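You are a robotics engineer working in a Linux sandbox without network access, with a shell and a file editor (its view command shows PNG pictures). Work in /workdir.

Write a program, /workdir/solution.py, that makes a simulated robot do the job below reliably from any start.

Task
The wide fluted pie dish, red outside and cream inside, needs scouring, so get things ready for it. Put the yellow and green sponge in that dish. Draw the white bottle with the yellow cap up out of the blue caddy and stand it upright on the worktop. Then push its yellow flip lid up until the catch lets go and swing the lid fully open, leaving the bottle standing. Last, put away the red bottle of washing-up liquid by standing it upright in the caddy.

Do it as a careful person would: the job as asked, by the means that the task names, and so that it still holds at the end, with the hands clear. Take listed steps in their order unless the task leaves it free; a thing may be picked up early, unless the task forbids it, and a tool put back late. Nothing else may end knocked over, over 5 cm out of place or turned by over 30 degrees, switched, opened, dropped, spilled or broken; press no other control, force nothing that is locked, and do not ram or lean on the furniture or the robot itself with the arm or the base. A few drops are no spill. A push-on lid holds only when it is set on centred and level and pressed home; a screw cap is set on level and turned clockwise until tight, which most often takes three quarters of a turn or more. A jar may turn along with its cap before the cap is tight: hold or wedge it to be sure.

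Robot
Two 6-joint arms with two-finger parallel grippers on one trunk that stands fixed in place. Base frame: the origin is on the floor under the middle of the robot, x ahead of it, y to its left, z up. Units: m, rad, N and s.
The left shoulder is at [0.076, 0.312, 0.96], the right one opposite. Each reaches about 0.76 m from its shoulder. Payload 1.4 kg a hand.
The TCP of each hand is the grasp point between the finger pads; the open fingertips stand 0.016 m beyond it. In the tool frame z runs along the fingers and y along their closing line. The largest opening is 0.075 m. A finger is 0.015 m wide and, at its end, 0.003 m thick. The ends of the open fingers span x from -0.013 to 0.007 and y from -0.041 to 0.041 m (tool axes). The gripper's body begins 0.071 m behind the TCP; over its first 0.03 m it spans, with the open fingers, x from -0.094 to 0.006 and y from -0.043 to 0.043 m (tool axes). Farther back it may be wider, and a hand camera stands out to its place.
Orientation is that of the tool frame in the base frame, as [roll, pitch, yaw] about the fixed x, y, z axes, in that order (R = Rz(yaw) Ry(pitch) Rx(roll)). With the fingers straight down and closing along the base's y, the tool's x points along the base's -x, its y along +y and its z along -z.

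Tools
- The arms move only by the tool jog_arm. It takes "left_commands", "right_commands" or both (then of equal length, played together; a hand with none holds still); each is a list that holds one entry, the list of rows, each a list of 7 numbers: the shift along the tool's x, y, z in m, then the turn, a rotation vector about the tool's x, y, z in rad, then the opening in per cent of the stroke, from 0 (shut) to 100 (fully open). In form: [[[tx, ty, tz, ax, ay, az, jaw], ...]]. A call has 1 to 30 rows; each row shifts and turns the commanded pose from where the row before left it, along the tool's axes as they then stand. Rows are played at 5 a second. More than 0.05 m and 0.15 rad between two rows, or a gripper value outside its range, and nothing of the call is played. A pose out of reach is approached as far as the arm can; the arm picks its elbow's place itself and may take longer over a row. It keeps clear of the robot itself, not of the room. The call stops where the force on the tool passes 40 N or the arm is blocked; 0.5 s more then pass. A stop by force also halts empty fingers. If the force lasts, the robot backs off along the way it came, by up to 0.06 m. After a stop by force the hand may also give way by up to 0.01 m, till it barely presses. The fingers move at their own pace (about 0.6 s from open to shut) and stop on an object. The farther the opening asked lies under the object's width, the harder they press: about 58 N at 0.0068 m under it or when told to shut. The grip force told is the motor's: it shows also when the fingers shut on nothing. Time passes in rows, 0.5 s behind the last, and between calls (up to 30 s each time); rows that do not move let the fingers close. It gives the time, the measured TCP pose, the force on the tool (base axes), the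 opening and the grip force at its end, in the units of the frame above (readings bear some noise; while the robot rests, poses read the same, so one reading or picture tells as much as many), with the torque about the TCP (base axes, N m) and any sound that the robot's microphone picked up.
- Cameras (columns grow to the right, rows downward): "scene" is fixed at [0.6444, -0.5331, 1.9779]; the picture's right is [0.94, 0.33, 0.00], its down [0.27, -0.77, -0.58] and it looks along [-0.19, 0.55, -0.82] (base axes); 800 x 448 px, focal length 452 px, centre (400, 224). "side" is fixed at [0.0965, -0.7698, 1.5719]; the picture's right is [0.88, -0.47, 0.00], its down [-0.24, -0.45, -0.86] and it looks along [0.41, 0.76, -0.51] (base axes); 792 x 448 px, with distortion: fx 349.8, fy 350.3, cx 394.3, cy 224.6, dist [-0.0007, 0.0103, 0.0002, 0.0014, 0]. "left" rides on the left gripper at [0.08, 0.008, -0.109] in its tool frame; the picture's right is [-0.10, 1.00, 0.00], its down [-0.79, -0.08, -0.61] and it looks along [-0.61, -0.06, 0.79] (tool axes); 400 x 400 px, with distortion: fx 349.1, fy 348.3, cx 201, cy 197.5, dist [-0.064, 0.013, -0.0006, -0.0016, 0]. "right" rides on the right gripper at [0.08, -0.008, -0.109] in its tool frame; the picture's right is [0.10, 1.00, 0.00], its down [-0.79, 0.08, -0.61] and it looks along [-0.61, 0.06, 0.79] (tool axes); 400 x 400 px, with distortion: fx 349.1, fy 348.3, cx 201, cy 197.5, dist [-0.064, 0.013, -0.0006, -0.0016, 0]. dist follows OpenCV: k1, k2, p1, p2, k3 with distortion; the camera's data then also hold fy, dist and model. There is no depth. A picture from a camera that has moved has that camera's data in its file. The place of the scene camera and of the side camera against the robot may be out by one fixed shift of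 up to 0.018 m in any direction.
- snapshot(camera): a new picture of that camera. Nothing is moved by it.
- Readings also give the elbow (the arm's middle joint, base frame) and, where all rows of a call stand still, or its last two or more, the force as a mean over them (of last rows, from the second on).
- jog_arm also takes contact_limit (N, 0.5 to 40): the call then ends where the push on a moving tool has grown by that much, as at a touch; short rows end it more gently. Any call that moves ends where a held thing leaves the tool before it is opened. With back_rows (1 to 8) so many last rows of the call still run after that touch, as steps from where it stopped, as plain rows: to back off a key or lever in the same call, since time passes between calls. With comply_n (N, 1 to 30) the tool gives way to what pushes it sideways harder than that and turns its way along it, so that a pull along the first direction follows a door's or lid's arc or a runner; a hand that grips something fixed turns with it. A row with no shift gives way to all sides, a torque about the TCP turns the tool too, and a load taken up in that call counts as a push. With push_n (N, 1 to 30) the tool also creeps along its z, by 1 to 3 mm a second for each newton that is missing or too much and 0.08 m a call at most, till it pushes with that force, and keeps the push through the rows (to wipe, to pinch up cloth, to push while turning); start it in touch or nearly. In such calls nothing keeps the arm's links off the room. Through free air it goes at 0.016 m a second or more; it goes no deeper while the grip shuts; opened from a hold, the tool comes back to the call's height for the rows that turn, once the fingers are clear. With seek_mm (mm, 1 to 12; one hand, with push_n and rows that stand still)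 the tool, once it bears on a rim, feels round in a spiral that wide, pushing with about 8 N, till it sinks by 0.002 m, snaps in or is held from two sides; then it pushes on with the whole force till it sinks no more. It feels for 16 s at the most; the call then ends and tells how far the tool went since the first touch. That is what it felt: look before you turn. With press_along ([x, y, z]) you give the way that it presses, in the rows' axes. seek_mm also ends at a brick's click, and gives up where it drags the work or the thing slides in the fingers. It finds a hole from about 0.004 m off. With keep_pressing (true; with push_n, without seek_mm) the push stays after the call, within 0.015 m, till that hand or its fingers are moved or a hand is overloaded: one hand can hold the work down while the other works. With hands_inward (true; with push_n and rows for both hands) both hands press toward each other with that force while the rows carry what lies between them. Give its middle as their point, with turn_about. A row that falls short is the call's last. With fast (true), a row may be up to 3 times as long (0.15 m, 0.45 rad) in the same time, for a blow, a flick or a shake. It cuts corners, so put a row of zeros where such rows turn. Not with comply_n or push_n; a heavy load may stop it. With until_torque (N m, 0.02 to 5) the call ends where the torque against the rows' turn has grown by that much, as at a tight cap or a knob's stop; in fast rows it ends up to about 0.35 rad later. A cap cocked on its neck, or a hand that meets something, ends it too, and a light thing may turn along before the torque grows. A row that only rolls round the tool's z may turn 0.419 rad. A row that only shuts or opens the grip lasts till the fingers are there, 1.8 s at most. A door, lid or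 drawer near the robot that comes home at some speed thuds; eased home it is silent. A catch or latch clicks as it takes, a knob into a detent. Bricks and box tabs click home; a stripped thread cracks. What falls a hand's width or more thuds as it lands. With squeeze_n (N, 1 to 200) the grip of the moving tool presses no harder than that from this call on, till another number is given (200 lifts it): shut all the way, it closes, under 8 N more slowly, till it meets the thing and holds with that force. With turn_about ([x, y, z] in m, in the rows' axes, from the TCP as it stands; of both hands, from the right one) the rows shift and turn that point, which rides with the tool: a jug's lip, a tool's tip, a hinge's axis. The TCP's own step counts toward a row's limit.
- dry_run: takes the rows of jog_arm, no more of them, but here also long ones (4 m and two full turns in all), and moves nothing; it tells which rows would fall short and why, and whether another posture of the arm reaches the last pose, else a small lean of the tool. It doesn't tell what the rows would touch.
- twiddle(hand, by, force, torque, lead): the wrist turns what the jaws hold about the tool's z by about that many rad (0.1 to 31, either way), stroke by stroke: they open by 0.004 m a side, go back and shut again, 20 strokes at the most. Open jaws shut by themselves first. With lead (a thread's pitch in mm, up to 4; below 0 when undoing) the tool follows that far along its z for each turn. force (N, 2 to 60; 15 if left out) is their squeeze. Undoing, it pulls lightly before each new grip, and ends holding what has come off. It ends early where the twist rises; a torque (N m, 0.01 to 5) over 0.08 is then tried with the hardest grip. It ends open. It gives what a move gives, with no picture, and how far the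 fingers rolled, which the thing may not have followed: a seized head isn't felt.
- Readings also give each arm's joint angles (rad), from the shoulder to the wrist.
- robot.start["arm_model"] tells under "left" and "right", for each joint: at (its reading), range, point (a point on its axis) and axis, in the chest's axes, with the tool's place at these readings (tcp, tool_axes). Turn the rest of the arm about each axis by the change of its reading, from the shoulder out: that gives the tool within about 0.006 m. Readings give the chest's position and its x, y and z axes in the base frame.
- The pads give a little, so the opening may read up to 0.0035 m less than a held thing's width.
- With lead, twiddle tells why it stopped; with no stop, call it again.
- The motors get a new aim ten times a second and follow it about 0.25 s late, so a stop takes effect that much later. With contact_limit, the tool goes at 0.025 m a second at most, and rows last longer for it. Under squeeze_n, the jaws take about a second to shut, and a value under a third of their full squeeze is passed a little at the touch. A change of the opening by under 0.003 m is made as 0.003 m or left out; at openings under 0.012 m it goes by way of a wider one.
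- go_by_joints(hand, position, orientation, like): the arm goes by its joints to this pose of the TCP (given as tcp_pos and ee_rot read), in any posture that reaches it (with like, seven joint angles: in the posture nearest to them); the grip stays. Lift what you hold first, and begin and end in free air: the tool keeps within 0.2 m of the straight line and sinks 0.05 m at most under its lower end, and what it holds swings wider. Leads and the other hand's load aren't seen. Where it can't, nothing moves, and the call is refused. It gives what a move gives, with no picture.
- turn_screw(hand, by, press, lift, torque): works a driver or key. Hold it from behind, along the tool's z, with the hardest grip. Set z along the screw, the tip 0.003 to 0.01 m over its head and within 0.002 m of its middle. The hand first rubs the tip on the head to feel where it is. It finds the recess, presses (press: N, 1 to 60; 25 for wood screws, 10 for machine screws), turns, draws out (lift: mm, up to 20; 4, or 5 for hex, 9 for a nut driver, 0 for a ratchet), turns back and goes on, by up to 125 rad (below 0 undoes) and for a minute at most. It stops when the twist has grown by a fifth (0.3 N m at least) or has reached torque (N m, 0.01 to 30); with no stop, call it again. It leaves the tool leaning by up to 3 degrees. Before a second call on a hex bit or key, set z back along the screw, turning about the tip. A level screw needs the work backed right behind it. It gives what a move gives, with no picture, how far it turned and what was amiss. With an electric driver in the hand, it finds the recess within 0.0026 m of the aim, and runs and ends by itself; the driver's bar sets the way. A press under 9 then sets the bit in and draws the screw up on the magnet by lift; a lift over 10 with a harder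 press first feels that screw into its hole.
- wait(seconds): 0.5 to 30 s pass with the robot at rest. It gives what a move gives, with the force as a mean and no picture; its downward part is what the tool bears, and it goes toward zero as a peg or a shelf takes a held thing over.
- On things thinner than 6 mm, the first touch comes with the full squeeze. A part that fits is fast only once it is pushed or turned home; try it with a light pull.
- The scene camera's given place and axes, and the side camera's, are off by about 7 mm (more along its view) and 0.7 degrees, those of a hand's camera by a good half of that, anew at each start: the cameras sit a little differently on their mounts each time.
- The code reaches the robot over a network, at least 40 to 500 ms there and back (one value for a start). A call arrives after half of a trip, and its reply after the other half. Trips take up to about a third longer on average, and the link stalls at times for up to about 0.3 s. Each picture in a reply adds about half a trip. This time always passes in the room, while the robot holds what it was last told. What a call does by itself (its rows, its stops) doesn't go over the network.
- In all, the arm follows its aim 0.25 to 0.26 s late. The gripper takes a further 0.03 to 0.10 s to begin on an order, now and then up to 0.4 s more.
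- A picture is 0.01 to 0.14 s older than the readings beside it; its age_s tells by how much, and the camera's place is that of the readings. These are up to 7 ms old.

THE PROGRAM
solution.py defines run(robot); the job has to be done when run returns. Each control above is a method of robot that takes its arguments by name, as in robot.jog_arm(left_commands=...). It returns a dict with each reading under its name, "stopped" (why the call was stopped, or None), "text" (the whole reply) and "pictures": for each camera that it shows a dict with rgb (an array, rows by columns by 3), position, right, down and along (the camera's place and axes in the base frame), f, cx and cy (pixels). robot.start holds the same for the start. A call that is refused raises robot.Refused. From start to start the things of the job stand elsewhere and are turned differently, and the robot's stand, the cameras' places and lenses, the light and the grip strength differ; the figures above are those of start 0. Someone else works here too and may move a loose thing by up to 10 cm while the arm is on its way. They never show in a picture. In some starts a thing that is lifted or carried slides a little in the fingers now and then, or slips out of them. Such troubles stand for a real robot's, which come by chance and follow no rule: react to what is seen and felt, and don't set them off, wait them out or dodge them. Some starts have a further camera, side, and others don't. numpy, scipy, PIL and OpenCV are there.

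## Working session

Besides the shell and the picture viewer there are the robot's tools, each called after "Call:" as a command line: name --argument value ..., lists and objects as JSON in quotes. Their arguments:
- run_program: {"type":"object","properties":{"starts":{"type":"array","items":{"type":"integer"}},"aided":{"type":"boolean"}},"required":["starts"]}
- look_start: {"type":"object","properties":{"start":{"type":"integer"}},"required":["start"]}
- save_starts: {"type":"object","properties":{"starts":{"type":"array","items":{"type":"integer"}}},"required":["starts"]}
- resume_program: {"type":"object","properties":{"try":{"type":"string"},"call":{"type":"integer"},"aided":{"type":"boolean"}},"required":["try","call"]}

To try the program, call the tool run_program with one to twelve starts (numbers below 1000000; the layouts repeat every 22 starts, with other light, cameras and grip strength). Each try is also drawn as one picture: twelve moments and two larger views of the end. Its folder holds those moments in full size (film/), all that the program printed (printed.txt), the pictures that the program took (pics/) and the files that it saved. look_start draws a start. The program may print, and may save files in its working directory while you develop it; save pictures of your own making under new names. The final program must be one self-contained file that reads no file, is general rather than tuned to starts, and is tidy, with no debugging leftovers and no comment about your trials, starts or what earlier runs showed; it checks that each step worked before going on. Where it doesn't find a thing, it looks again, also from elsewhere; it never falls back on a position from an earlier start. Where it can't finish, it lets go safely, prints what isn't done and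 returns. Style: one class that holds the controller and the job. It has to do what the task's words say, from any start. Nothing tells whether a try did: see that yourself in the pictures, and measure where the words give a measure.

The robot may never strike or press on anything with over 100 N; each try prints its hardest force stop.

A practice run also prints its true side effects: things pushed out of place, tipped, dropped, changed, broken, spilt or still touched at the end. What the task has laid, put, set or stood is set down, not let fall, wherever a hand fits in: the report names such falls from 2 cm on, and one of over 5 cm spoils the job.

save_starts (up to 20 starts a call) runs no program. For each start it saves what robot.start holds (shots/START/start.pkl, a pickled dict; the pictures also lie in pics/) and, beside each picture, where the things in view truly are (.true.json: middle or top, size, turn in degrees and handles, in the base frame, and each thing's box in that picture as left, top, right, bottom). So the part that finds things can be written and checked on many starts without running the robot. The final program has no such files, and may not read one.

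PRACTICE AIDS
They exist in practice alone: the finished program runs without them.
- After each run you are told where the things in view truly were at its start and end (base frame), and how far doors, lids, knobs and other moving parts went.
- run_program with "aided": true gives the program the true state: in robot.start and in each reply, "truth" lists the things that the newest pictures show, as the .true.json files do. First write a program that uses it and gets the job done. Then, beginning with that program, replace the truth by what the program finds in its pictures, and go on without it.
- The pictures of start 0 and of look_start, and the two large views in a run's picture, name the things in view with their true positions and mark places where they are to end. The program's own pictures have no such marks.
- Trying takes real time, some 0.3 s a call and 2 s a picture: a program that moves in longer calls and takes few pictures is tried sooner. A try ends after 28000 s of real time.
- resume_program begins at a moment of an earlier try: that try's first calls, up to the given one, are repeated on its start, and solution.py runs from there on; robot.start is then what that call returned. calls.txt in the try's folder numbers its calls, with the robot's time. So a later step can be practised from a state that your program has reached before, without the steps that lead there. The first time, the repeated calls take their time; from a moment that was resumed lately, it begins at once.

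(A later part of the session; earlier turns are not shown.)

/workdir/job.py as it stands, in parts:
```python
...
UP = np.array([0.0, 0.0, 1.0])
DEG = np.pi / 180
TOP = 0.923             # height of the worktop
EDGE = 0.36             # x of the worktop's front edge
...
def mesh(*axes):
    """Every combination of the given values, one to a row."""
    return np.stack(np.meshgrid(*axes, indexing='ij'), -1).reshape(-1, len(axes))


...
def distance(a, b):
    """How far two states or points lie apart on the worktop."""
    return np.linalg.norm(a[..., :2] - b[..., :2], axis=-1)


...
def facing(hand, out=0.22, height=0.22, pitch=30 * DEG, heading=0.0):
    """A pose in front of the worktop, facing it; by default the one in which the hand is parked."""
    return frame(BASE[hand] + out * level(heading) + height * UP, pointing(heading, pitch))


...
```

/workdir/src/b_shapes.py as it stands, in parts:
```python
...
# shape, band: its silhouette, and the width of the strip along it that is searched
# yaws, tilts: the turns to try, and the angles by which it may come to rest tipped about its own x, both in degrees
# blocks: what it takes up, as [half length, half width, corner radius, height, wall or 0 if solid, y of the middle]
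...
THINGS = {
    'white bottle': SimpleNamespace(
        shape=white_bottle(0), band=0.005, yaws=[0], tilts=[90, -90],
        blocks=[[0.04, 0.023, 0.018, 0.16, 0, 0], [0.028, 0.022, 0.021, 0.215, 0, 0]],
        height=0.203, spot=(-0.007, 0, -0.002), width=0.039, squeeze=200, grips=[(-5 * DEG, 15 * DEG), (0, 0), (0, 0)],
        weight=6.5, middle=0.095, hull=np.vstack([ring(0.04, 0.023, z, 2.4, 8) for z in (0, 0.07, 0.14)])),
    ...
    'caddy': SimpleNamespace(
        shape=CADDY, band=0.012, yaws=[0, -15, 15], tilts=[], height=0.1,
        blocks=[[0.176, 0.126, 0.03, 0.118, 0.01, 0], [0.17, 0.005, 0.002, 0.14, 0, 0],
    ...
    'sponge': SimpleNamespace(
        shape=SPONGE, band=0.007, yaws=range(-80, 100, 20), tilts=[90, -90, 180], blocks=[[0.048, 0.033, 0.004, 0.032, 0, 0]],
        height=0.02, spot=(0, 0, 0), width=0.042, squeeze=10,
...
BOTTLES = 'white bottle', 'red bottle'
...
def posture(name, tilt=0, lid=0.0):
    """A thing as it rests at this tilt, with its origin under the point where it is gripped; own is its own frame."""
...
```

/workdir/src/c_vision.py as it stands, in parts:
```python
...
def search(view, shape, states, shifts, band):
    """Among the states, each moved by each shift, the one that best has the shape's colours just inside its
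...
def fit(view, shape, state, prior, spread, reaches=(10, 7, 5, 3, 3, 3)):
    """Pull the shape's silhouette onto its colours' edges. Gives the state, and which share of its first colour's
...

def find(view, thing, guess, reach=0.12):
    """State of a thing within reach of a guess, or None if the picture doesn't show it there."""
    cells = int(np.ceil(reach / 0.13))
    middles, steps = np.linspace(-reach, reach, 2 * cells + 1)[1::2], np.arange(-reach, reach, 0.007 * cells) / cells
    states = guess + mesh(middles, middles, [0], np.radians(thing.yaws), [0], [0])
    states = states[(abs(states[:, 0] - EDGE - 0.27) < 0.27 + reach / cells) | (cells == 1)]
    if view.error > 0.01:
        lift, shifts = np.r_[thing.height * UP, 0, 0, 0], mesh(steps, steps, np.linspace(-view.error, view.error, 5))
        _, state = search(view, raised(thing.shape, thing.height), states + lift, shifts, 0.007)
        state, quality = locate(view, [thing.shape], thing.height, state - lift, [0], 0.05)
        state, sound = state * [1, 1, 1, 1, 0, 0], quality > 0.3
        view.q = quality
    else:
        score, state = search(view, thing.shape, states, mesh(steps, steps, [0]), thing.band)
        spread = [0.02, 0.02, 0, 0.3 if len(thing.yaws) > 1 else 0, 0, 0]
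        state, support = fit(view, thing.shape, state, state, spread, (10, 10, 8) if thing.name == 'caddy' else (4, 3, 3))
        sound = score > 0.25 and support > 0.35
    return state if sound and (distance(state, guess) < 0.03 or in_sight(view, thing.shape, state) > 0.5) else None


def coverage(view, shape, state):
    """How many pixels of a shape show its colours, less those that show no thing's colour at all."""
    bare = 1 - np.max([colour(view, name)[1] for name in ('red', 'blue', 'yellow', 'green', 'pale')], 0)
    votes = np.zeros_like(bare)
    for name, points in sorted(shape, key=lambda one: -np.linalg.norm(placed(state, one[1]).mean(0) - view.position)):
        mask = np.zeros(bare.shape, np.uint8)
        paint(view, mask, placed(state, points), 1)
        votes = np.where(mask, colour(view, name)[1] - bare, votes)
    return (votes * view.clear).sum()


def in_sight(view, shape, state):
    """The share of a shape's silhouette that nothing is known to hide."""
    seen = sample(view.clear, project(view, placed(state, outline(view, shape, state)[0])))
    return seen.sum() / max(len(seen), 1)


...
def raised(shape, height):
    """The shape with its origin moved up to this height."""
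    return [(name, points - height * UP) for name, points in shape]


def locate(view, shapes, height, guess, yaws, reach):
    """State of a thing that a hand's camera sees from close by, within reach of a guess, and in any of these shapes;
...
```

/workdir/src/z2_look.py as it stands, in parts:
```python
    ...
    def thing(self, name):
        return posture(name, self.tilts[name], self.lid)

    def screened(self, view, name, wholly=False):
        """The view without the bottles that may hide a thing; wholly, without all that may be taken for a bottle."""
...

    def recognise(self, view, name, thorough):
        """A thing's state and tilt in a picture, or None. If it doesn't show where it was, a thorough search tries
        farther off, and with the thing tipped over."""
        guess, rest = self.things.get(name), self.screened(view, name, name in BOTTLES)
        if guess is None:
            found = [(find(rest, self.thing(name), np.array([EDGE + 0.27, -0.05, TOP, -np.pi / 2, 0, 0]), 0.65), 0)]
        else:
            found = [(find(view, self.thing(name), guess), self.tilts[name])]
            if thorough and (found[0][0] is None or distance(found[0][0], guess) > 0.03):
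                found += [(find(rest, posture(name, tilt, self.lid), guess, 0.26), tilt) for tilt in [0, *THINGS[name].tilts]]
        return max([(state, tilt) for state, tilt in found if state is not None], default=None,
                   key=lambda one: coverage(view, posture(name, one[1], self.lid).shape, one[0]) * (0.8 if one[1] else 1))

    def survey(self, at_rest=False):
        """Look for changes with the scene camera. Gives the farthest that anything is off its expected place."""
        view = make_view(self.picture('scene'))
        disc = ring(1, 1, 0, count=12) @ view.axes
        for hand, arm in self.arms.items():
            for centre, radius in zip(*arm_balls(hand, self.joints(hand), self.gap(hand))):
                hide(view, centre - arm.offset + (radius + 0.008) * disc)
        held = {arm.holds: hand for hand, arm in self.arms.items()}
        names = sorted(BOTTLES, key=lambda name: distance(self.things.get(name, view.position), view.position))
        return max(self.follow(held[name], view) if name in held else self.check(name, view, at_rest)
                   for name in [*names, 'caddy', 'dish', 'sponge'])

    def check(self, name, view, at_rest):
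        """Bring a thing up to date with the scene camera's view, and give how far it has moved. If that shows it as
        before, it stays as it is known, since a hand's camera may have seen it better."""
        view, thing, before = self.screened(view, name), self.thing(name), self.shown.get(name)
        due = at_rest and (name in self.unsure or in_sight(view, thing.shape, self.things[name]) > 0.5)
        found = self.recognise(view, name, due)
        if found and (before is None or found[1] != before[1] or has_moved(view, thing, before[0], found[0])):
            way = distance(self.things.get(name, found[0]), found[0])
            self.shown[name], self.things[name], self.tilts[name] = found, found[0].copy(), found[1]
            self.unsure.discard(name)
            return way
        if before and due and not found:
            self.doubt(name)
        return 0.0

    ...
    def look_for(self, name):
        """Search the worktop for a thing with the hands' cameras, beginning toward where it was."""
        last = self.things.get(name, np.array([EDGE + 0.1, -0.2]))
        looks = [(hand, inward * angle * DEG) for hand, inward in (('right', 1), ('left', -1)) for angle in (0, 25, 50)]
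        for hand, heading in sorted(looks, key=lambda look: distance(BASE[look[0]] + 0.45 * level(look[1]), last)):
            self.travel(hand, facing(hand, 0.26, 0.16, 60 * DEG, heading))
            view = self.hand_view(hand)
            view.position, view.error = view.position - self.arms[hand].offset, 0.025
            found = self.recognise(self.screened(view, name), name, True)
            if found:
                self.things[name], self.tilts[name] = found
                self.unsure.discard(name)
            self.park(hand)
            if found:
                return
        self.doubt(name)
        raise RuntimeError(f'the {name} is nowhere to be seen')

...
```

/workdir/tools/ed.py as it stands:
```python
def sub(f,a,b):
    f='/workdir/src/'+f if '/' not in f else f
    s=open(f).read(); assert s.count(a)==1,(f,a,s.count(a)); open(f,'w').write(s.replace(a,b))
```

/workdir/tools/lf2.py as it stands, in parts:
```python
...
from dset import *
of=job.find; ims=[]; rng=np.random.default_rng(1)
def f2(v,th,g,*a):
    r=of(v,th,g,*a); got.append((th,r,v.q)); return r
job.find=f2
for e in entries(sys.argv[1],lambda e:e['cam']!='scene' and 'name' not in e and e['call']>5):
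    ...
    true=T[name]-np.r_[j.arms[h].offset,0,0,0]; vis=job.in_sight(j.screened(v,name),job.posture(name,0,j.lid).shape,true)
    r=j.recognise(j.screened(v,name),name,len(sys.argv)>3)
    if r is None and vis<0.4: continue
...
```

```bash
cd /workdir && python3 - <<'EOF'
import sys; sys.path.insert(0,'tools')
from ed import sub
s=open('src/c_vision.py').read()
a=s.index("def find(view"); b=s.index("def coverage(")
s=s[:a]+'''def places(thing, guess, reach, heights):
    """States and shifts that together cover the worktop within reach of a guess."""
    cells = int(np.ceil(reach / 0.13))
    middles, steps = np.linspace(-reach, reach, 2 * cells + 1)[1::2], np.arange(-reach, reach, 0.007 * cells) / cells
    states = guess + mesh(middles, middles, [0], np.radians(thing.yaws), [0], [0])
    on_worktop = abs(states[:, 0] - EDGE - 0.27) < 0.27 + reach / cells
    return states[on_worktop] if on_worktop.any() else states, mesh(steps, steps, heights)


def find(view, thing, guess, reach):
    """State of a thing that the scene camera shows within reach of a guess, or None."""
    score, state = search(view, thing.shape, *places(thing, guess, reach, [0]), thing.band)
    spread = [0.02, 0.02, 0, 0.3 if len(thing.yaws) > 1 else 0, 0, 0]
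    state, support = fit(view, thing.shape, state, state, spread, (10, 10, 8) if thing.name == 'caddy' else (4, 3, 3))
    plain = distance(state, guess) < 0.03 or in_sight(view, thing.shape, state) > 0.5
    return state if plain and score > 0.25 and support > 0.35 else None


def find_by_hand(view, thing, guess, reach):
    """The same for a hand's camera, whose place and aim are less sure."""
    lift = np.r_[thing.height * UP, 0, 0, 0]
    states, shifts = places(thing, guess + lift, reach, np.linspace(-view.error, view.error, 5))
    _, state = search(view, raised(thing.shape, thing.height), states, shifts, 0.007)
    state, quality = locate(view, [thing.shape], thing.height, state - lift, [0], 0.05)
    return np.r_[state[:4], 0, 0] if quality > 0.3 and in_sight(view, thing.shape, state) > 0.35 else None


'''+s[b:]
open('src/c_vision.py','w').write(s)
s=open('src/z2_look.py').read()
a=s.index("    def recognise("); b=s.index("    def survey(")
s=s[:a]+'''    def recognise(self, view, name, finder, tilts):
        """A thing's state and tilt in a picture, or None. If it doesn't show where it was, it is sought farther off,
        at each of these tilts."""
        guess, rest = self.things.get(name), self.screened(view, name, name in BOTTLES)
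        if guess is None:
            found = [(finder(rest, self.thing(name), np.array([EDGE + 0.27, -0.05, TOP, -np.pi / 2, 0, 0]), 0.65), 0)]
        else:
            found = [(finder(view, self.thing(name), guess, 0.12), self.tilts[name])]
            if found[0][0] is None or distance(found[0][0], guess) > 0.03:
                found += [(finder(rest, posture(name, tilt, self.lid), guess, 0.26), tilt) for tilt in tilts]
        return max([(state, tilt) for state, tilt in found if state is not None], default=None,
                   key=lambda one: coverage(view, posture(name, one[1], self.lid).shape, one[0]) * (0.8 if one[1] else 1))

'''+s[b:]
open('src/z2_look.py','w').write(s)
sub('z2_look.py',"found = self.recognise(view, name, due)","found = self.recognise(view, name, find, thing.tilts if due else [])")
sub('z2_look.py','''        for hand, heading in sorted(looks,''','''        height, pitch, tilts = (0.22, 35 * DEG, [0]) if name in BOTTLES else (0.16, 60 * DEG, THINGS[name].tilts)
        for hand, heading in sorted(looks,''')
sub('z2_look.py',"facing(hand, 0.26, 0.16, 60 * DEG, heading)","facing(hand, 0.26, height, pitch, heading)")
sub('z2_look.py',"self.recognise(self.screened(view, name), name, True)","self.recognise(self.screened(view, name), name, find_by_hand, tilts)")
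s=open('src/b_shapes.py').read()
s=s.replace("tilts=[90, -90]","tilts=[0, 90, -90]").replace("tilts=[90, -90, 180]","tilts=[0, 90, -90, 180]").replace("tilts=[]","tilts=[0]")
s=s.replace("the angles by which it may come to rest tipped about its own x","the angles about its own x at which it may come to rest")
open('src/b_shapes.py','w').write(s)
s=open('tools/lf2.py').read()
s=s.replace("of=job.find;","of=job.find_by_hand;").replace(",v.q))",",0))").replace("job.find=f2","").replace("name,len(sys.argv)>3)","name,f2,[0] if name[0] in 'rw' else THINGS[name].tilts)")
open('tools/lf2.py','w').write(s)
EOF
python3 tools/build.py; cd tools;  export OMP_NUM_THREADS=1; timeout 570 python3 lf2.py '037*' r,w > /tmp/a.txt & (timeout 570 python3 sv.py '035_start30' '035_start24' '021_start14' > /tmp/b.txt); wait; cut -c1-150 /tmp/a.txt; cut -c1-220 /tmp/b.txt
```

```text
0 037_start1 11 r r vis 0.33 ('(0,-7,22)', 0) [(0, 0.0, 9481), (0, 0.0, None)] 12s
1 037_start1 13 r r vis 0.37 ('(-8,1,15)', 0) [(0, 0.0, 6187), (0, 0.0, None)] 22s
2 037_start1 13 r w vis 1.00 None [(0, 0.0, None), (0, 0.0, None)] 2s
3 037_start1 15 r w vis 1.00 ('(275,245,25)', 0) [(0, 0.0, None), (0, 0.0, 1667)] 3s
4 037_start1 18 l w vis 0.69 ('(-6,-1,5)', 0) [(0, 0.0, 5688), (0, 0.0, 5688)] 4s
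5 037_start1 20 l w vis 0.60 ('(-3,-6,11)', 0) [(0, 0.0, 6861), (0, 0.0, 6861)] 4s
6 037_start1 22 l r vis 0.87 ('(-28,27,16)', 0) [(0, 0.0, 3290), (0, 0.0, 3001)] 9s
7 037_start12 11 r r vis 0.45 ('(-4,-6,20)', 0) [(0, 0.0, 8208), (0, 0.0, None)] 14s
8 037_start12 13 r w vis 0.94 ('(12,6,34)', 0) [(0, 0.0, 2994)] 1s
9 037_start12 15 r w vis 0.92 ('(-9,-8,38)', 0) [(0, 0.0, 2658), (0, 0.0, 2664)] 3s
10 037_start12 18 l w vis 0.53 ('(-1,2,16)', 0) [(0, 0.0, 6343)] 1s
11 037_start12 20 l w vis 0.59 ('(-3,-4,14)', 0) [(0, 0.0, 6162)] 1s
12 037_start12 22 l r vis 1.00 ('(-4,-7,29)', 0) [(0, 0.0, 1968), (0, 0.0, 2080)] 9s
13 037_start19 11 r r vis 0.52 ('(-9,-3,6)', 0) [(0, 0.0, 8125), (0, 0.0, 8139)] 15s
14 037_start19 13 r r vis 0.47 ('(-4,2,3)', 0) [(0, 0.0, 6213), (0, 0.0, 6215)] 15s
15 037_start19 13 r w vis 0.81 ('(-0,1,12)', 0) [(0, 0.0, 3425), (0, 0.0, 3419)] 3s
16 037_start19 15 r w vis 0.88 ('(6,11,7)', 0) [(0, 0.0, 2735), (0, 0.0, 2689)] 2s
17 037_start19 18 l w vis 0.43 ('(3,4,17)', 0) [(0, 0.0, 7631), (0, 0.0, 7631)] 5s
18 037_start19 20 l r vis 0.64 ('(12,-8,28)', 0) [(0, 0.0, 3949)] 2s
19 037_start19 20 l w vis 0.56 ('(-5,-0,8)', 0) [(0, 0.0, 7130), (0, 0.0, 7130)] 6s
20 037_start19 22 l r vis 0.88 None [(0, 0.0, None), (0, 0.0, None)] 6s
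21 037_start5 11 r r vis 0.39 ('(-0,2,13)', 0) [(0, 0.0, 6459), (0, 0.0, None)] 17s
22 037_start5 13 r w vis 1.00 None [(0, 0.0, None), (0, 0.0, None)] 3s
23 037_start5 15 r w vis 0.85 ('(245,220,20)', 0) [(0, 0.0, 1660), (0, 0.0, 1705)] 2s
24 037_start5 18 l w vis 0.60 ('(-11,-2,25)', 0) [(0, 0.0, 5762)] 1s
25 037_start5 20 l w vis 0.64 ('(-5,-13,29)', 0) [(0, 0.0, 5389)] 1s
26 037_start5 22 l r vis 1.00 None [(0, 0.0, None), (0, 0.0, None)] 10s
035_start30 11 [] 1s r:[(0, None)]
035_start30 19 ['sponge'] 1s r:[(0, None)]
035_start30 30 [] 1s sponge moved (2,-7) err (-2,-10)
035_start30 66 [] 8s r:[(0, 1785), (0, 1780), (90, 976), (-90, 956)]
035_start30 77 [] 2s red bottle UNSURE [(0, 1790)]
035_start30 82 [] 3s red bottle tilt 90 true 0 [ 0.403 -0.256  0.923 -1.096  0.     0.   ] [(90, None)]
035_start30 93 [] 10s red bottle UNSURE [(90, None), (0, 1700), (90, 850), (-90, None)]
035_start30 98 [] 1s red bottle moved (23,31) err (-6,0)
035_start30 120 ['red bottle'] 1s s:[(0, None)]
035_start30 129 [] 11s red bottle moved (-6,7) err (-3,0) sponge UNSURE [(0, None), (0, None), (90, None), (-90, None), (180, None)]
035_start30 134 [] 2s s:[(0, None)]
035_start30 143 ['white bottle'] 1s r:[(0, None)] s:[(0, None)]
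035_start30 149 ['white bottle'] 1s sponge moved (2,5) err (-1,-8)
035_start30 160 [] 10s white bottle moved (-8,-1) err (-2,-3) sponge UNSURE [(0, None), (0, None), (90, None), (-90, None), (180, None)]
035_start30 165 [] 1s s:[(0, None)]
035_start30 193 [] 9s white bottle moved (2,2) err (-1,-0) s:[(0, None), (0, None), (90, None), (-90, None), (180, None)]
035_start30 195 [] 1s s:[(0, None)]
035_start30 206 [] 1s red bottle UNSURE [(0, 1847)] sponge moved (0,13) err (0,-6)
035_start24 30 [] 1s red bottle moved (1,0) err (0,4)
035_start24 32 [] 1s r:[(0, None)]
035_start24 40 ['sponge'] 1s r:[(0, None)]
035_start24 51 [] 8s s:[(0, None), (0, None), (90, None), (-90, None), (180, None)]
035_start24 53 [] 1s s:[(0, None)]
035_start24 62 ['white bottle'] 1s s:[(0, None)]
035_start24 69 ['white bottle'] 1s sponge moved (-9,13) err (1,3)
035_start24 80 [] 1s white bottle moved (-1,6) err (-2,0)
035_start24 112 [] 9s white bottle moved (1,1) err (-2,0) red bottle UNSURE [(0, None), (0, None), (90, None), (-90, None)]
035_start24 117 [] 1s r:[(0, None)]
035_start24 132 ['red bottle'] 1s w:[(0, None)] s:[(0, None)]
035_start24 141 [] 1s red bottle moved (3,-6) err (-2,0)
021_start14 142 [] 16s white bottle tilt -90 true 0 [ 0.515 -0.29   0.923 -2.553 -0.    -0.   ] [(0, 375), (0, 455), (90, -1050), (-90, 604)] red bottle tilt 90 true 90 [ 0.432 -0.293  0.923 -0.345  0.    -0.   ] [(0, No
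021_start14 149 [] 9s white bottle OFF (45,-21) [(0, 377)] red bottle tilt 90 true 90 [ 0.432 -0.293  0.923 -0.344  0.    -0.   ] [(0, None), (0, None), (90, 421), (-90, None)]
021_start14 152 [] 8s white bottle OFF (45,-21) [(0, 373)] red bottle tilt 90 true 90 [ 0.433 -0.293  0.923 -0.344  0.    -0.   ] [(0, None), (0, None), (90, 419), (-90, None)]
66
```

```bash
cd /workdir; ls; wc -l src/*.py; cat tools/devsol.sh; cat tools/build.py; cat dev.py
```

```text
__pycache__
data
dev.py
devlib.py
exp.py
exp1.py
exp2.py
job.py
job_old.py
looks.py
pics
runs
shots
solution.py
src
src_old
src_v18
src_v21
src_v32
src_v33
src_v35
start0
tools
view
  111 src/a_geom.py
  135 src/b_shapes.py
  277 src/c_vision.py
  124 src/d_arm.py
   58 src/e_room.py
   63 src/f_grips.py
  190 src/z1_motion.py
  187 src/z2_look.py
  104 src/z3_plan.py
  255 src/z4_steps.py
 1504 total
#!/bin/bash
# usage: devsol.sh [RUN CALL]
cd /workdir; python3 tools/build.py
R=None; [ -n "$1" ] && R="('$1',$2)"
printf "import sys\nsys.path.insert(0,'/workdir')\nimport dev\ndef run(robot): dev.go(robot,$R)\n" > solution.py
import glob,sys
src=''.join(open(f).read() for f in sorted(glob.glob('/workdir/src/*.py')))
open('/workdir/job.py','w').write(src)
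if len(sys.argv)>1: open('/workdir/solution.py','w').write(src)
import sys,os,pickle,time,copy,glob,traceback
sys.path[:0]=['/workdir','/workdir/tools']
import job
from job import *
from dims import states
np.set_printoptions(precision=4,suppress=True,linewidth=220)
import builtins
LOG=[]
def print(*a): LOG.append(' '.join(map(str,a)))
def say(*a): print(*a); builtins.print(*a)
job.print=say
KEY=dict(white='white bottle',red='red bottle')
LIMIT=6
def mm(v): return '('+','.join(f'{x*1e3:.0f}' for x in v)+')'
def st(s): return f'({s[0]:.3f},{s[1]:.3f},{s[2]:.3f},{np.degrees(s[3]):.0f})'
class Spy:
    def __init__(s,r): s.r=r; s.start=r.start; s.Refused=r.Refused; s.n=0; s.truth={}; s.T={}; s.log=[]; s.busy=lambda:(); s.note(r.start)
    def note(s,rep):
        t=rep.get('truth')
        if t:
            for x in (t['things'] if isinstance(t,dict) else t):
                o=s.truth.get(x['name'])
                if o and 'centre' in x and x['name'] in('pie dish','carry caddy','sponge','cream cleaner','washing-up liquid') and np.linalg.norm(np.subtract(x['centre'],o['centre']))>0.008 and x['name'] not in s.busy(): say(f'  [{s.n}] MOVED',x['name'],mm(np.subtract(x['centre'],o['centre'])),x.get('tilt'))
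                s.truth[x['name']]=x
            s.T={KEY.get(k,k):v for k,v in states(list(s.truth.values())).items()}
        if rep.get('stopped'): say('  !!stopped',s.n,rep['stopped'])
        for k in rep:
            if any(w in k for w in('reach','sound','hear','short','clear')): print('  !!',s.n,k,rep[k])
        s.log.append((s.n,{k:v for k,v in rep.items() if k!='pictures'}))
        return rep
    def __getattr__(s,n):
        def f(**k):
            rep=getattr(s.r,n)(**k); s.n+=1; return s.note(rep)
        return f
class Dev(Job):
    def __init__(s,robot,resume=None):
        super().__init__(Spy(robot)); s.saved={}; s.resumed=bool(resume); s.robot.busy=lambda:[{'red bottle':'washing-up liquid','white bottle':'cream cleaner'}.get(n,n) for n in s.unsure]
        if resume:
            run,k=resume; old=pickle.load(open(glob.glob(f'/workdir/runs/{run}*')[0]+'/states.pkl','rb'))[k]
            rd=old.pop('reading')|s.reading; arms=old.pop('arms')
            for h in arms: s.arms[h].__dict__.update(arms[h].__dict__)
            s.__dict__.update(old); s.reading=rd; s.robot.n=k; s.resumed=True
            if 'shown' not in old: s.shown={n:(v.copy(),0) for n,v in s.things.items() if n not in s.unsure}
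            if s.usual_offset is None and old.get('registered'): s.usual_offset=s.arms['right'].offset*[1,1,0]
    def keep(s):
        d={k:v for k,v in s.__dict__.items() if k not in('robot','saved')}; d['reading']=d['reading']|{'pictures':{}}
        s.saved[s.robot.n]=copy.deepcopy(d)
    def where(s):
        return '>'.join(f.name for f in traceback.extract_stack() if f.filename.endswith('job.py') and f.name not in('run','<lambda>','play','bring','attempt','work','<genexpr>'))
    def recover(s,*a):
        s.troubles=getattr(s,'troubles',0)+1
        if s.troubles>LIMIT: raise SystemExit('too many troubles')
        super().recover(*a)
    def get_ready(s):
        if not s.resumed: super().get_ready()
    def calibrate(s,h,p):
        r=super().calibrate(h,p); print('  calib',h,r,mm(s.arms[h].mount)); return r
    def play(s,h,*a,**k):
        try: super().play(h,*a,**k)
        finally:
            A=s.arms[h]; P=s.pose(h); G=s.target(h); z=P[:3,2]
            print(f"[{s.robot.n}] {s.reading['time']:.1f} {h[0].upper()} {s.where()} p={mm(P[:3,3])} hp={np.degrees(np.arctan2(z[1],z[0])):.0f},{np.degrees(np.arcsin(-z[2])):.0f} e={mm((P-G)[:3,3])} {np.degrees(np.linalg.norm(turn_between(P,G))):.1f}d aim={mm((A.aim-P)[:3,3])} w={A.model[12]:.1f} gap={s.gap(h)*1e3:.1f}")
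            s.keep()
    def jaws(s,h,*a):
        super().jaws(h,*a); print(f"[{s.robot.n}] {s.reading['time']:.1f} {h[0].upper()} jaws {a} gap={s.gap(h)*1e3:.1f} force={s.reading[h+'_grasp_force']} e={mm(s.miss(h))}"); s.keep()
    def look_for(s,n):
        say(f'[{s.robot.n}] look_for',n); super().look_for(n); print(f'[{s.robot.n}] found',st(s.things[n]),s.tilts[n],'true',st(s.robot.T.get(n,np.zeros(4)))); s.keep()
    def survey(s,*a,**k):
        r=super().survey(*a,**k); T=s.robot.T
        print(f'[{s.robot.n}] survey {r*1e3:.0f}','unsure',sorted(s.unsure),*[f"{n[0]}{st(v)}"+(f'/{s.tilts[n]}' if s.tilts[n] else '')+(mm((v-T[n])[:2]) if n in T else '') for n,v in s.things.items()])
        if T: print('      TRUE',*[f"{n[0]}{st(v)}" for n,v in T.items()],'tilts',[(n[:5],x.get('tilt')) for n,x in s.robot.truth.items() if x.get('tilt')],'lid',s.robot.truth.get('cream cleaner flip lid',{}).get('now'))
        s.keep(); return r
    def sight(s,h,n,*reach):
        old=job.locate; got=[]
        def loc(*a): r=old(*a); got.append(r); return r
        job.locate=loc
        try: return super().sight(h,n,*reach)
        finally:
            job.locate=old; T=s.robot.T; s.keep()
            if got: print(f'[{s.robot.n}] sight',h[0].upper(),n,st(got[0][0]),f'reach {reach[0]} lean {np.degrees(got[0][0][4:]).round(1)} sup {got[0][1]:.2f}',(f"lid {np.degrees(s.lid):.0f}/{s.robot.truth.get('cream cleaner flip lid',{}).get('now')}" if n[0]=='w' and s.lid_pushes else ''),'offset',mm(s.arms[h].offset),('vs true '+mm((got[0][0]-T[n])[:3])+f' {np.degrees(wrap(got[0][0][3]-T[n][3],np.pi)):.0f}') if n in T else '')
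    def follow(s,h,v):
        r=super().follow(h,v)
        if s.arms[h].holds=='red bottle': print(f'  follow off {r*1e3:.0f} offset',mm(s.arms[h].offset))
        return r
    def plan(s,*legs):
        p=super().plan(*legs)
        if any(a.holds for a in s.arms.values()): print('  replan',legs,p.choice.round(3),f'margin {p.margin*1e3:.0f} cost {p.cost:.2f}')
        return p
    def choose(s,rate,b):
        p=super().choose(rate,b)
        if len(b) in(3,5): print('  choice',p.choice.round(3),f'margin {p.margin*1e3:.0f}')
        return p
    def best_plan(s,*a):
        p=super().best_plan(*a); print('  plan',p.legs,p.choice.round(3),f'margin {p.margin*1e3:.0f} cost {p.cost:.2f}'); return p
def go(robot,resume=None,cls=Dev):
    j=cls(robot,resume)
    try: j.run()
    except SystemExit as e: say(e)
    finally: open('log.txt','w').write('\n'.join(LOG)); LOG.clear(); pickle.dump(j.saved,open('states.pkl','wb')); pickle.dump(j.robot.log,open('log.pkl','wb'))
```

```bash
cd /workdir; cat src/a_geom.py src/b_shapes.py
```

```text
"""Gets things ready for scouring the pie dish.

The sponge goes into the dish, the white bottle comes out of the caddy and has its flip lid opened, and the red bottle
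goes into the caddy. Things are found by fitting their silhouettes to the pictures: roughly with the fixed cameras,
then closely with the camera of the hand that is to take them. Units are m, rad and N.
"""
from functools import lru_cache
from types import SimpleNamespace

import cv2
import numpy as np
from scipy.spatial.transform import Rotation

UP = np.array([0.0, 0.0, 1.0])
DEG = np.pi / 180
TOP = 0.923             # height of the worktop
EDGE = 0.36             # x of the worktop's front edge


# ---------------------------------------------------------------- geometry

def unit(vector):
    return vector / np.linalg.norm(vector, axis=-1, keepdims=True)


def turn(vector):
    """Rotation matrix (or a stack of them) of a rotation vector."""
    return Rotation.from_rotvec(vector).as_matrix()


def turn_between(a, b):
    """Rotation vector, in a's own axes, that leads from pose a to pose b."""
    return Rotation.from_matrix(a[:3, :3].T @ b[:3, :3]).as_rotvec()


def level(heading):
    """Horizontal unit vector with this heading."""
    return np.stack([np.cos(heading), np.sin(heading), np.zeros_like(heading)], -1)


def wrap(angle, period=2 * np.pi):
    return (angle + period / 2) % period - period / 2


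def mesh(*axes):
    """Every combination of the given values, one to a row."""
    return np.stack(np.meshgrid(*axes, indexing='ij'), -1).reshape(-1, len(axes))


def frame(position, axes):
    """Pose (or stack of poses) as a 4 x 4 matrix."""
    position = np.asarray(position, float)
    pose = np.zeros(np.broadcast_shapes(position.shape[:-1], axes.shape[:-2]) + (4, 4))
    pose[..., :3, :3], pose[..., :3, 3], pose[..., 3, 3] = axes, position, 1
    return pose


def frame_of(state):
    """Pose of a thing from its state: [x, y, z of its foot, yaw, lean about x, lean about y]."""
    return frame(state[..., :3], turn(state[..., [4, 5, 3]] * [1, 1, 0]) @ turn(state[..., 3:4] * UP))


def state_of(pose):
    """State of a thing that stands upright at this pose."""
    yaw = np.arctan2(pose[..., 1, :1], pose[..., 0, :1])
    return np.concatenate([pose[..., :3, 3], yaw, 0 * yaw, 0 * yaw], -1)


def carried(pose, points):
    """Points given in a pose's frame, in the base frame."""
    return points @ np.swapaxes(pose[..., :3, :3], -1, -2) + pose[..., None, :3, 3]


def placed(state, points):
    return carried(frame_of(state), points)


def shifted(pose, shift):
    return frame(pose[..., :3, 3] + shift, pose[..., :3, :3])


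def distance(a, b):
    """How far two states or points lie apart on the worktop."""
    return np.linalg.norm(a[..., :2] - b[..., :2], axis=-1)


def straight(start, end, count):
    """Evenly spaced poses on the way from one pose to another, without the first."""
    part = np.arange(1, count + 1)[:, None] / count
    return frame(start[:3, 3] + part * (end - start)[:3, 3], start[:3, :3] @ turn(part * turn_between(start, end)))


def best(entries):
    """The entry that begins with the highest score."""
    return max(entries, key=lambda entry: entry[0])


def minimise(cost, bounds, random, rounds=10, size=150):
    """Parameters within the bounds that make the cost least, by differential evolution."""
    low, high = np.array(bounds, float).T
    trials = np.vstack([(low + high) / 2, random.uniform(low, high, (5 * size, len(low)))])
    costs = cost(trials)
    for done in range(rounds):
        keep = np.argsort(costs)[:20]
        base, plus, minus = trials[keep][random.integers(20, size=(3, size))]
        noise = random.normal(size=base.shape) * (high - low) * 0.06 * (1 - done / rounds)
        new = np.clip(base + (0.6 * (plus - minus) + noise) * (random.random(base.shape) < 0.7), low, high)
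        trials, costs = np.vstack([trials[keep], new]), np.r_[costs[keep], cost(new)]
    return trials[costs.argmin()], costs.min()


# ---------------------------------------------------------------- the things

def ring(a, b, z, power=2.0, count=32):
    """Points of a level superellipse with half-axes a and b."""
    angle = np.linspace(0, 2 * np.pi, count, endpoint=False)
    circle = level(angle)
    return np.sign(circle) * abs(circle) ** (2 / power) * [a, b, 0] + z * UP


def rounded(a, b, radius, z):
    """Points of a level rectangle with half-sides a and b and rounded corners."""
    points = ring(radius, radius, z, count=24) @ turn(UP * np.pi / 24)
    return points + np.sign(points) * [a - radius, b - radius, 0]


def piece(colour_name, *rings):
    """A convex piece of one colour."""
    return colour_name, np.vstack(rings)


SPONGE = [piece('green', rounded(0.048, 0.0325, 0.004, 0.024), rounded(0.048, 0.0325, 0.004, 0.032)),
          piece('foam', rounded(0.048, 0.0325, 0.004, 0.0), rounded(0.048, 0.0325, 0.004, 0.024))]
DISH = [piece('pale', ring(0.124, 0.124, 0.045))]
CADDY = [piece('blue', rounded(0.165, 0.115, 0.025, 0.0), rounded(0.18, 0.13, 0.035, 0.115)),
         piece('blue', mesh([-0.065, 0.065], [-0.004, 0.004], [0.115, 0.21]))]
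WHITE_BODY = [piece('pale', ring(0.018, 0.018, 0.184), ring(0.0172, 0.0172, 0.191)),
              piece('pale', ring(0.027, 0.019, 0.17, 2.2), ring(0.018, 0.018, 0.184)),
              piece('pale', ring(0.04, 0.023, 0.135, 2.4), ring(0.039, 0.023, 0.148, 2.4),
                    ring(0.0355, 0.0222, 0.157, 2.3), ring(0.027, 0.019, 0.17, 2.2)),
              piece('pale', ring(0.04, 0.023, 0.0, 2.4), ring(0.04, 0.023, 0.135, 2.4))]
RED_BOTTLE = [piece('red', ring(0.039, 0.025, 0.1, 2.4), ring(0.039, 0.025, 0.128, 2.4),
                    ring(0.0355, 0.0235, 0.14, 2.4), ring(0.0255, 0.019, 0.16, 2.2)),
              piece('red', ring(0.0255, 0.019, 0.16, 2.2), ring(0.016, 0.014, 0.18)),
              piece('red', ring(0.016, 0.014, 0.18), ring(0.012, 0.012, 0.196)),
              piece('pale', ring(0.015, 0.015, 0.196), ring(0.015, 0.015, 0.211)),
              piece('pale', ring(0.009, 0.009, 0.211), ring(0.009, 0.009, 0.223), ring(0.007, 0.007, 0.225)),
              piece('red', ring(0.034, 0.023, 0.07, 2.4), ring(0.039, 0.025, 0.1, 2.4)),
              piece('red', ring(0.036, 0.022, 0.0, 2.4), ring(0.039, 0.025, 0.006, 2.4),
                    ring(0.039, 0.025, 0.04, 2.4), ring(0.034, 0.023, 0.07, 2.4))]

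HINGE = np.array([0.0, 0.02, 0.207])        # the white bottle's y leads from the lid's tab to its hinge
LID_ANGLES = np.arange(0, 151, 10) * DEG


def on_lid(angle, points):
    """Where points of the shut flip lid come to lie when it is open by this angle."""
    return (points - HINGE) @ turn([-angle, 0, 0]).T + HINGE


def lid_arc(angle):
    """Point under the lid at which a fingertip swings it at this angle, and the pitch of the fingers there."""
    radius = np.interp(angle, [10 * DEG, 60 * DEG], [0.033, 0.027])
    return on_lid(angle, HINGE + [0, -radius, 0.003]), np.interp(angle, [10 * DEG, 120 * DEG], [10 * DEG, 25 * DEG])


def white_bottle(angle):
    """The white bottle with its lid open by this angle."""
    lid = np.vstack([ring(0.0195, 0.0195, 0.205), ring(0.0195, 0.0195, 0.2135), ring(0.018, 0.018, 0.2148)])
    return [piece('yellow', ring(0.0195, 0.0195, 0.191), ring(0.0195, 0.0195, 0.205)),
            piece('yellow', on_lid(angle, lid))] + WHITE_BODY


# shape, band: its silhouette, and the width of the strip along it that is searched
# yaws, tilts: the turns to try, and the angles about its own x at which it may come to rest, both in degrees
# blocks: what it takes up, as [half length, half width, corner radius, height, wall or 0 if solid, y of the middle]
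# height, spot, width, squeeze: where it is gripped, with which spot of the tool, how wide it is there and how hard
# grips: bounds of the hand's pitch and roll on it, and of how far off its middle it may be taken
# weight, middle, hull: its weight, the height at which that acts, and points on its outside
THINGS = {
    'white bottle': SimpleNamespace(
        shape=white_bottle(0), band=0.005, yaws=[0], tilts=[0, 90, -90],
        blocks=[[0.04, 0.023, 0.018, 0.16, 0, 0], [0.028, 0.022, 0.021, 0.215, 0, 0]],
        height=0.203, spot=(-0.007, 0, -0.002), width=0.039, squeeze=200, grips=[(-5 * DEG, 15 * DEG), (0, 0), (0, 0)],
        weight=6.5, middle=0.095, hull=np.vstack([ring(0.04, 0.023, z, 2.4, 8) for z in (0, 0.07, 0.14)])),
    'red bottle': SimpleNamespace(
        shape=RED_BOTTLE, band=0.005, yaws=range(-90, 90, 30), tilts=[0, 90, -90],
        blocks=[[0.039, 0.025, 0.02, 0.15, 0, 0], [0.025, 0.019, 0.018, 0.175, 0, 0], [0.015, 0.015, 0.015, 0.226, 0, 0]],
        height=0.203, spot=(-0.007, 0, -0.002), width=0.03, squeeze=200, grips=[(-8 * DEG, 15 * DEG), (0, 0), (0, 0)],
        weight=5.0, middle=0.085, hull=np.vstack([ring(0.039, 0.025, z, 2.4, 8) for z in (0, 0.065, 0.13)])),
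    'caddy': SimpleNamespace(
        shape=CADDY, band=0.012, yaws=[0, -15, 15], tilts=[0], height=0.1,
        blocks=[[0.176, 0.126, 0.03, 0.118, 0.01, 0], [0.17, 0.005, 0.002, 0.14, 0, 0],
                [0.125, 0.005, 0.002, 0.18, 0, 0], [0.085, 0.005, 0.002, 0.212, 0, 0]]),
    'dish': SimpleNamespace(
        shape=DISH, band=0.008, yaws=[0], tilts=[0], height=0.045, blocks=[[0.118, 0.118, 0.118, 0.046, 0.018, 0]]),
    'sponge': SimpleNamespace(
        shape=SPONGE, band=0.007, yaws=range(-80, 100, 20), tilts=[0, 90, -90, 180], blocks=[[0.048, 0.033, 0.004, 0.032, 0, 0]],
        height=0.02, spot=(0, 0, 0), width=0.042, squeeze=10,
        grips=[(35 * DEG, 110 * DEG), (-18 * DEG, 18 * DEG), (-0.025, 0.025)],
        weight=0.0, middle=0.016, hull=mesh([-0.048, 0, 0.048], [-0.032, 0.032], [0, 0.032]))}
BOTTLES = 'white bottle', 'red bottle'


def around(block, margin):
    """Points whose hull holds a block with this much to spare."""
    length, width, corner, height, wall, middle = block
    sizes = np.add([length, width, corner], margin + wall / 2)
    return np.vstack([rounded(*sizes, -margin), rounded(*sizes, height + margin)]) + [0, middle, 0]


@lru_cache(None)
def posture(name, tilt=0, lid=0.0):
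    """A thing as it rests at this tilt, with its origin under the point where it is gripped; own is its own frame."""
    thing = SimpleNamespace(**vars(THINGS[name]), name=name, tilt=tilt, own=np.eye(4))
    if name == 'white bottle' and lid:
        thing.shape, thing.blocks = white_bottle(lid), thing.blocks + [[0.02, 0.02, 0.02, 0.24, 0, 0.034]]
    if tilt:
        axes = turn([tilt * DEG, 0, 0])
        lowest = min((points @ axes[2]).min() for _, points in thing.shape)
        thing.own = frame([0, -thing.height * axes[1, 2], -lowest], axes)
        thing.shape = [(colour_name, carried(thing.own, points)) for colour_name, points in thing.shape]
        thing.hull, thing.height = carried(thing.own, thing.hull), max(thing.height * axes[2, 2] - lowest, 0.02)
        boxes = [(points.min(0), points.max(0)) for _, points in thing.shape]
        thing.blocks = [[*(high - low)[:2] / 2, 0.004, high[2], 0, (low + high)[1] / 2] for low, high in boxes]
        thing.yaws = range(-90, 90, 10)
        if name == 'sponge' and abs(tilt) == 90:
            thing.width = 0.026
    return thing


# Where things are set down: the floor's height, how high a thing has to be lifted to get in or out, and the bounds of
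# its place (x and y in the site's frame), of how far it may lean, and of how far short of that place it may hover.
SITES = {
    'worktop': SimpleNamespace(floor=0.0, lift=0.045, bounds=[(EDGE + 0.08, 0.6), (-0.5, 0.3), (0, 0), (0, 0)]),
    'dish': SimpleNamespace(floor=0.008, lift=0.07, bounds=[(-0.035, 0.035), (-0.035, 0.035), (0, 30 * DEG), (0, 0.07)]),
    'caddy': SimpleNamespace(floor=0.004, lift=0.15, bounds=[(-0.11, 0.11), (-0.066, -0.06), (0, 10 * DEG), (0, 0)])}
HEADINGS = (-120 * DEG, 120 * DEG)

# Bounds of the left hand's height and pitch on the white bottle, and of the right hand's slant to the lid.
LID_CHOICES = [(0.11, 0.13), (0, 14 * DEG), (0, 22 * DEG)]



# Bounds of the hand's first and last pitch on a bottle that it raises, and of how far it turns and drags the bottle.
RAISING_CHOICES = [HEADINGS, (0, 110 * DEG), (-5 * DEG, 50 * DEG), (-60 * DEG, 60 * DEG), (0, 0.12)]
```

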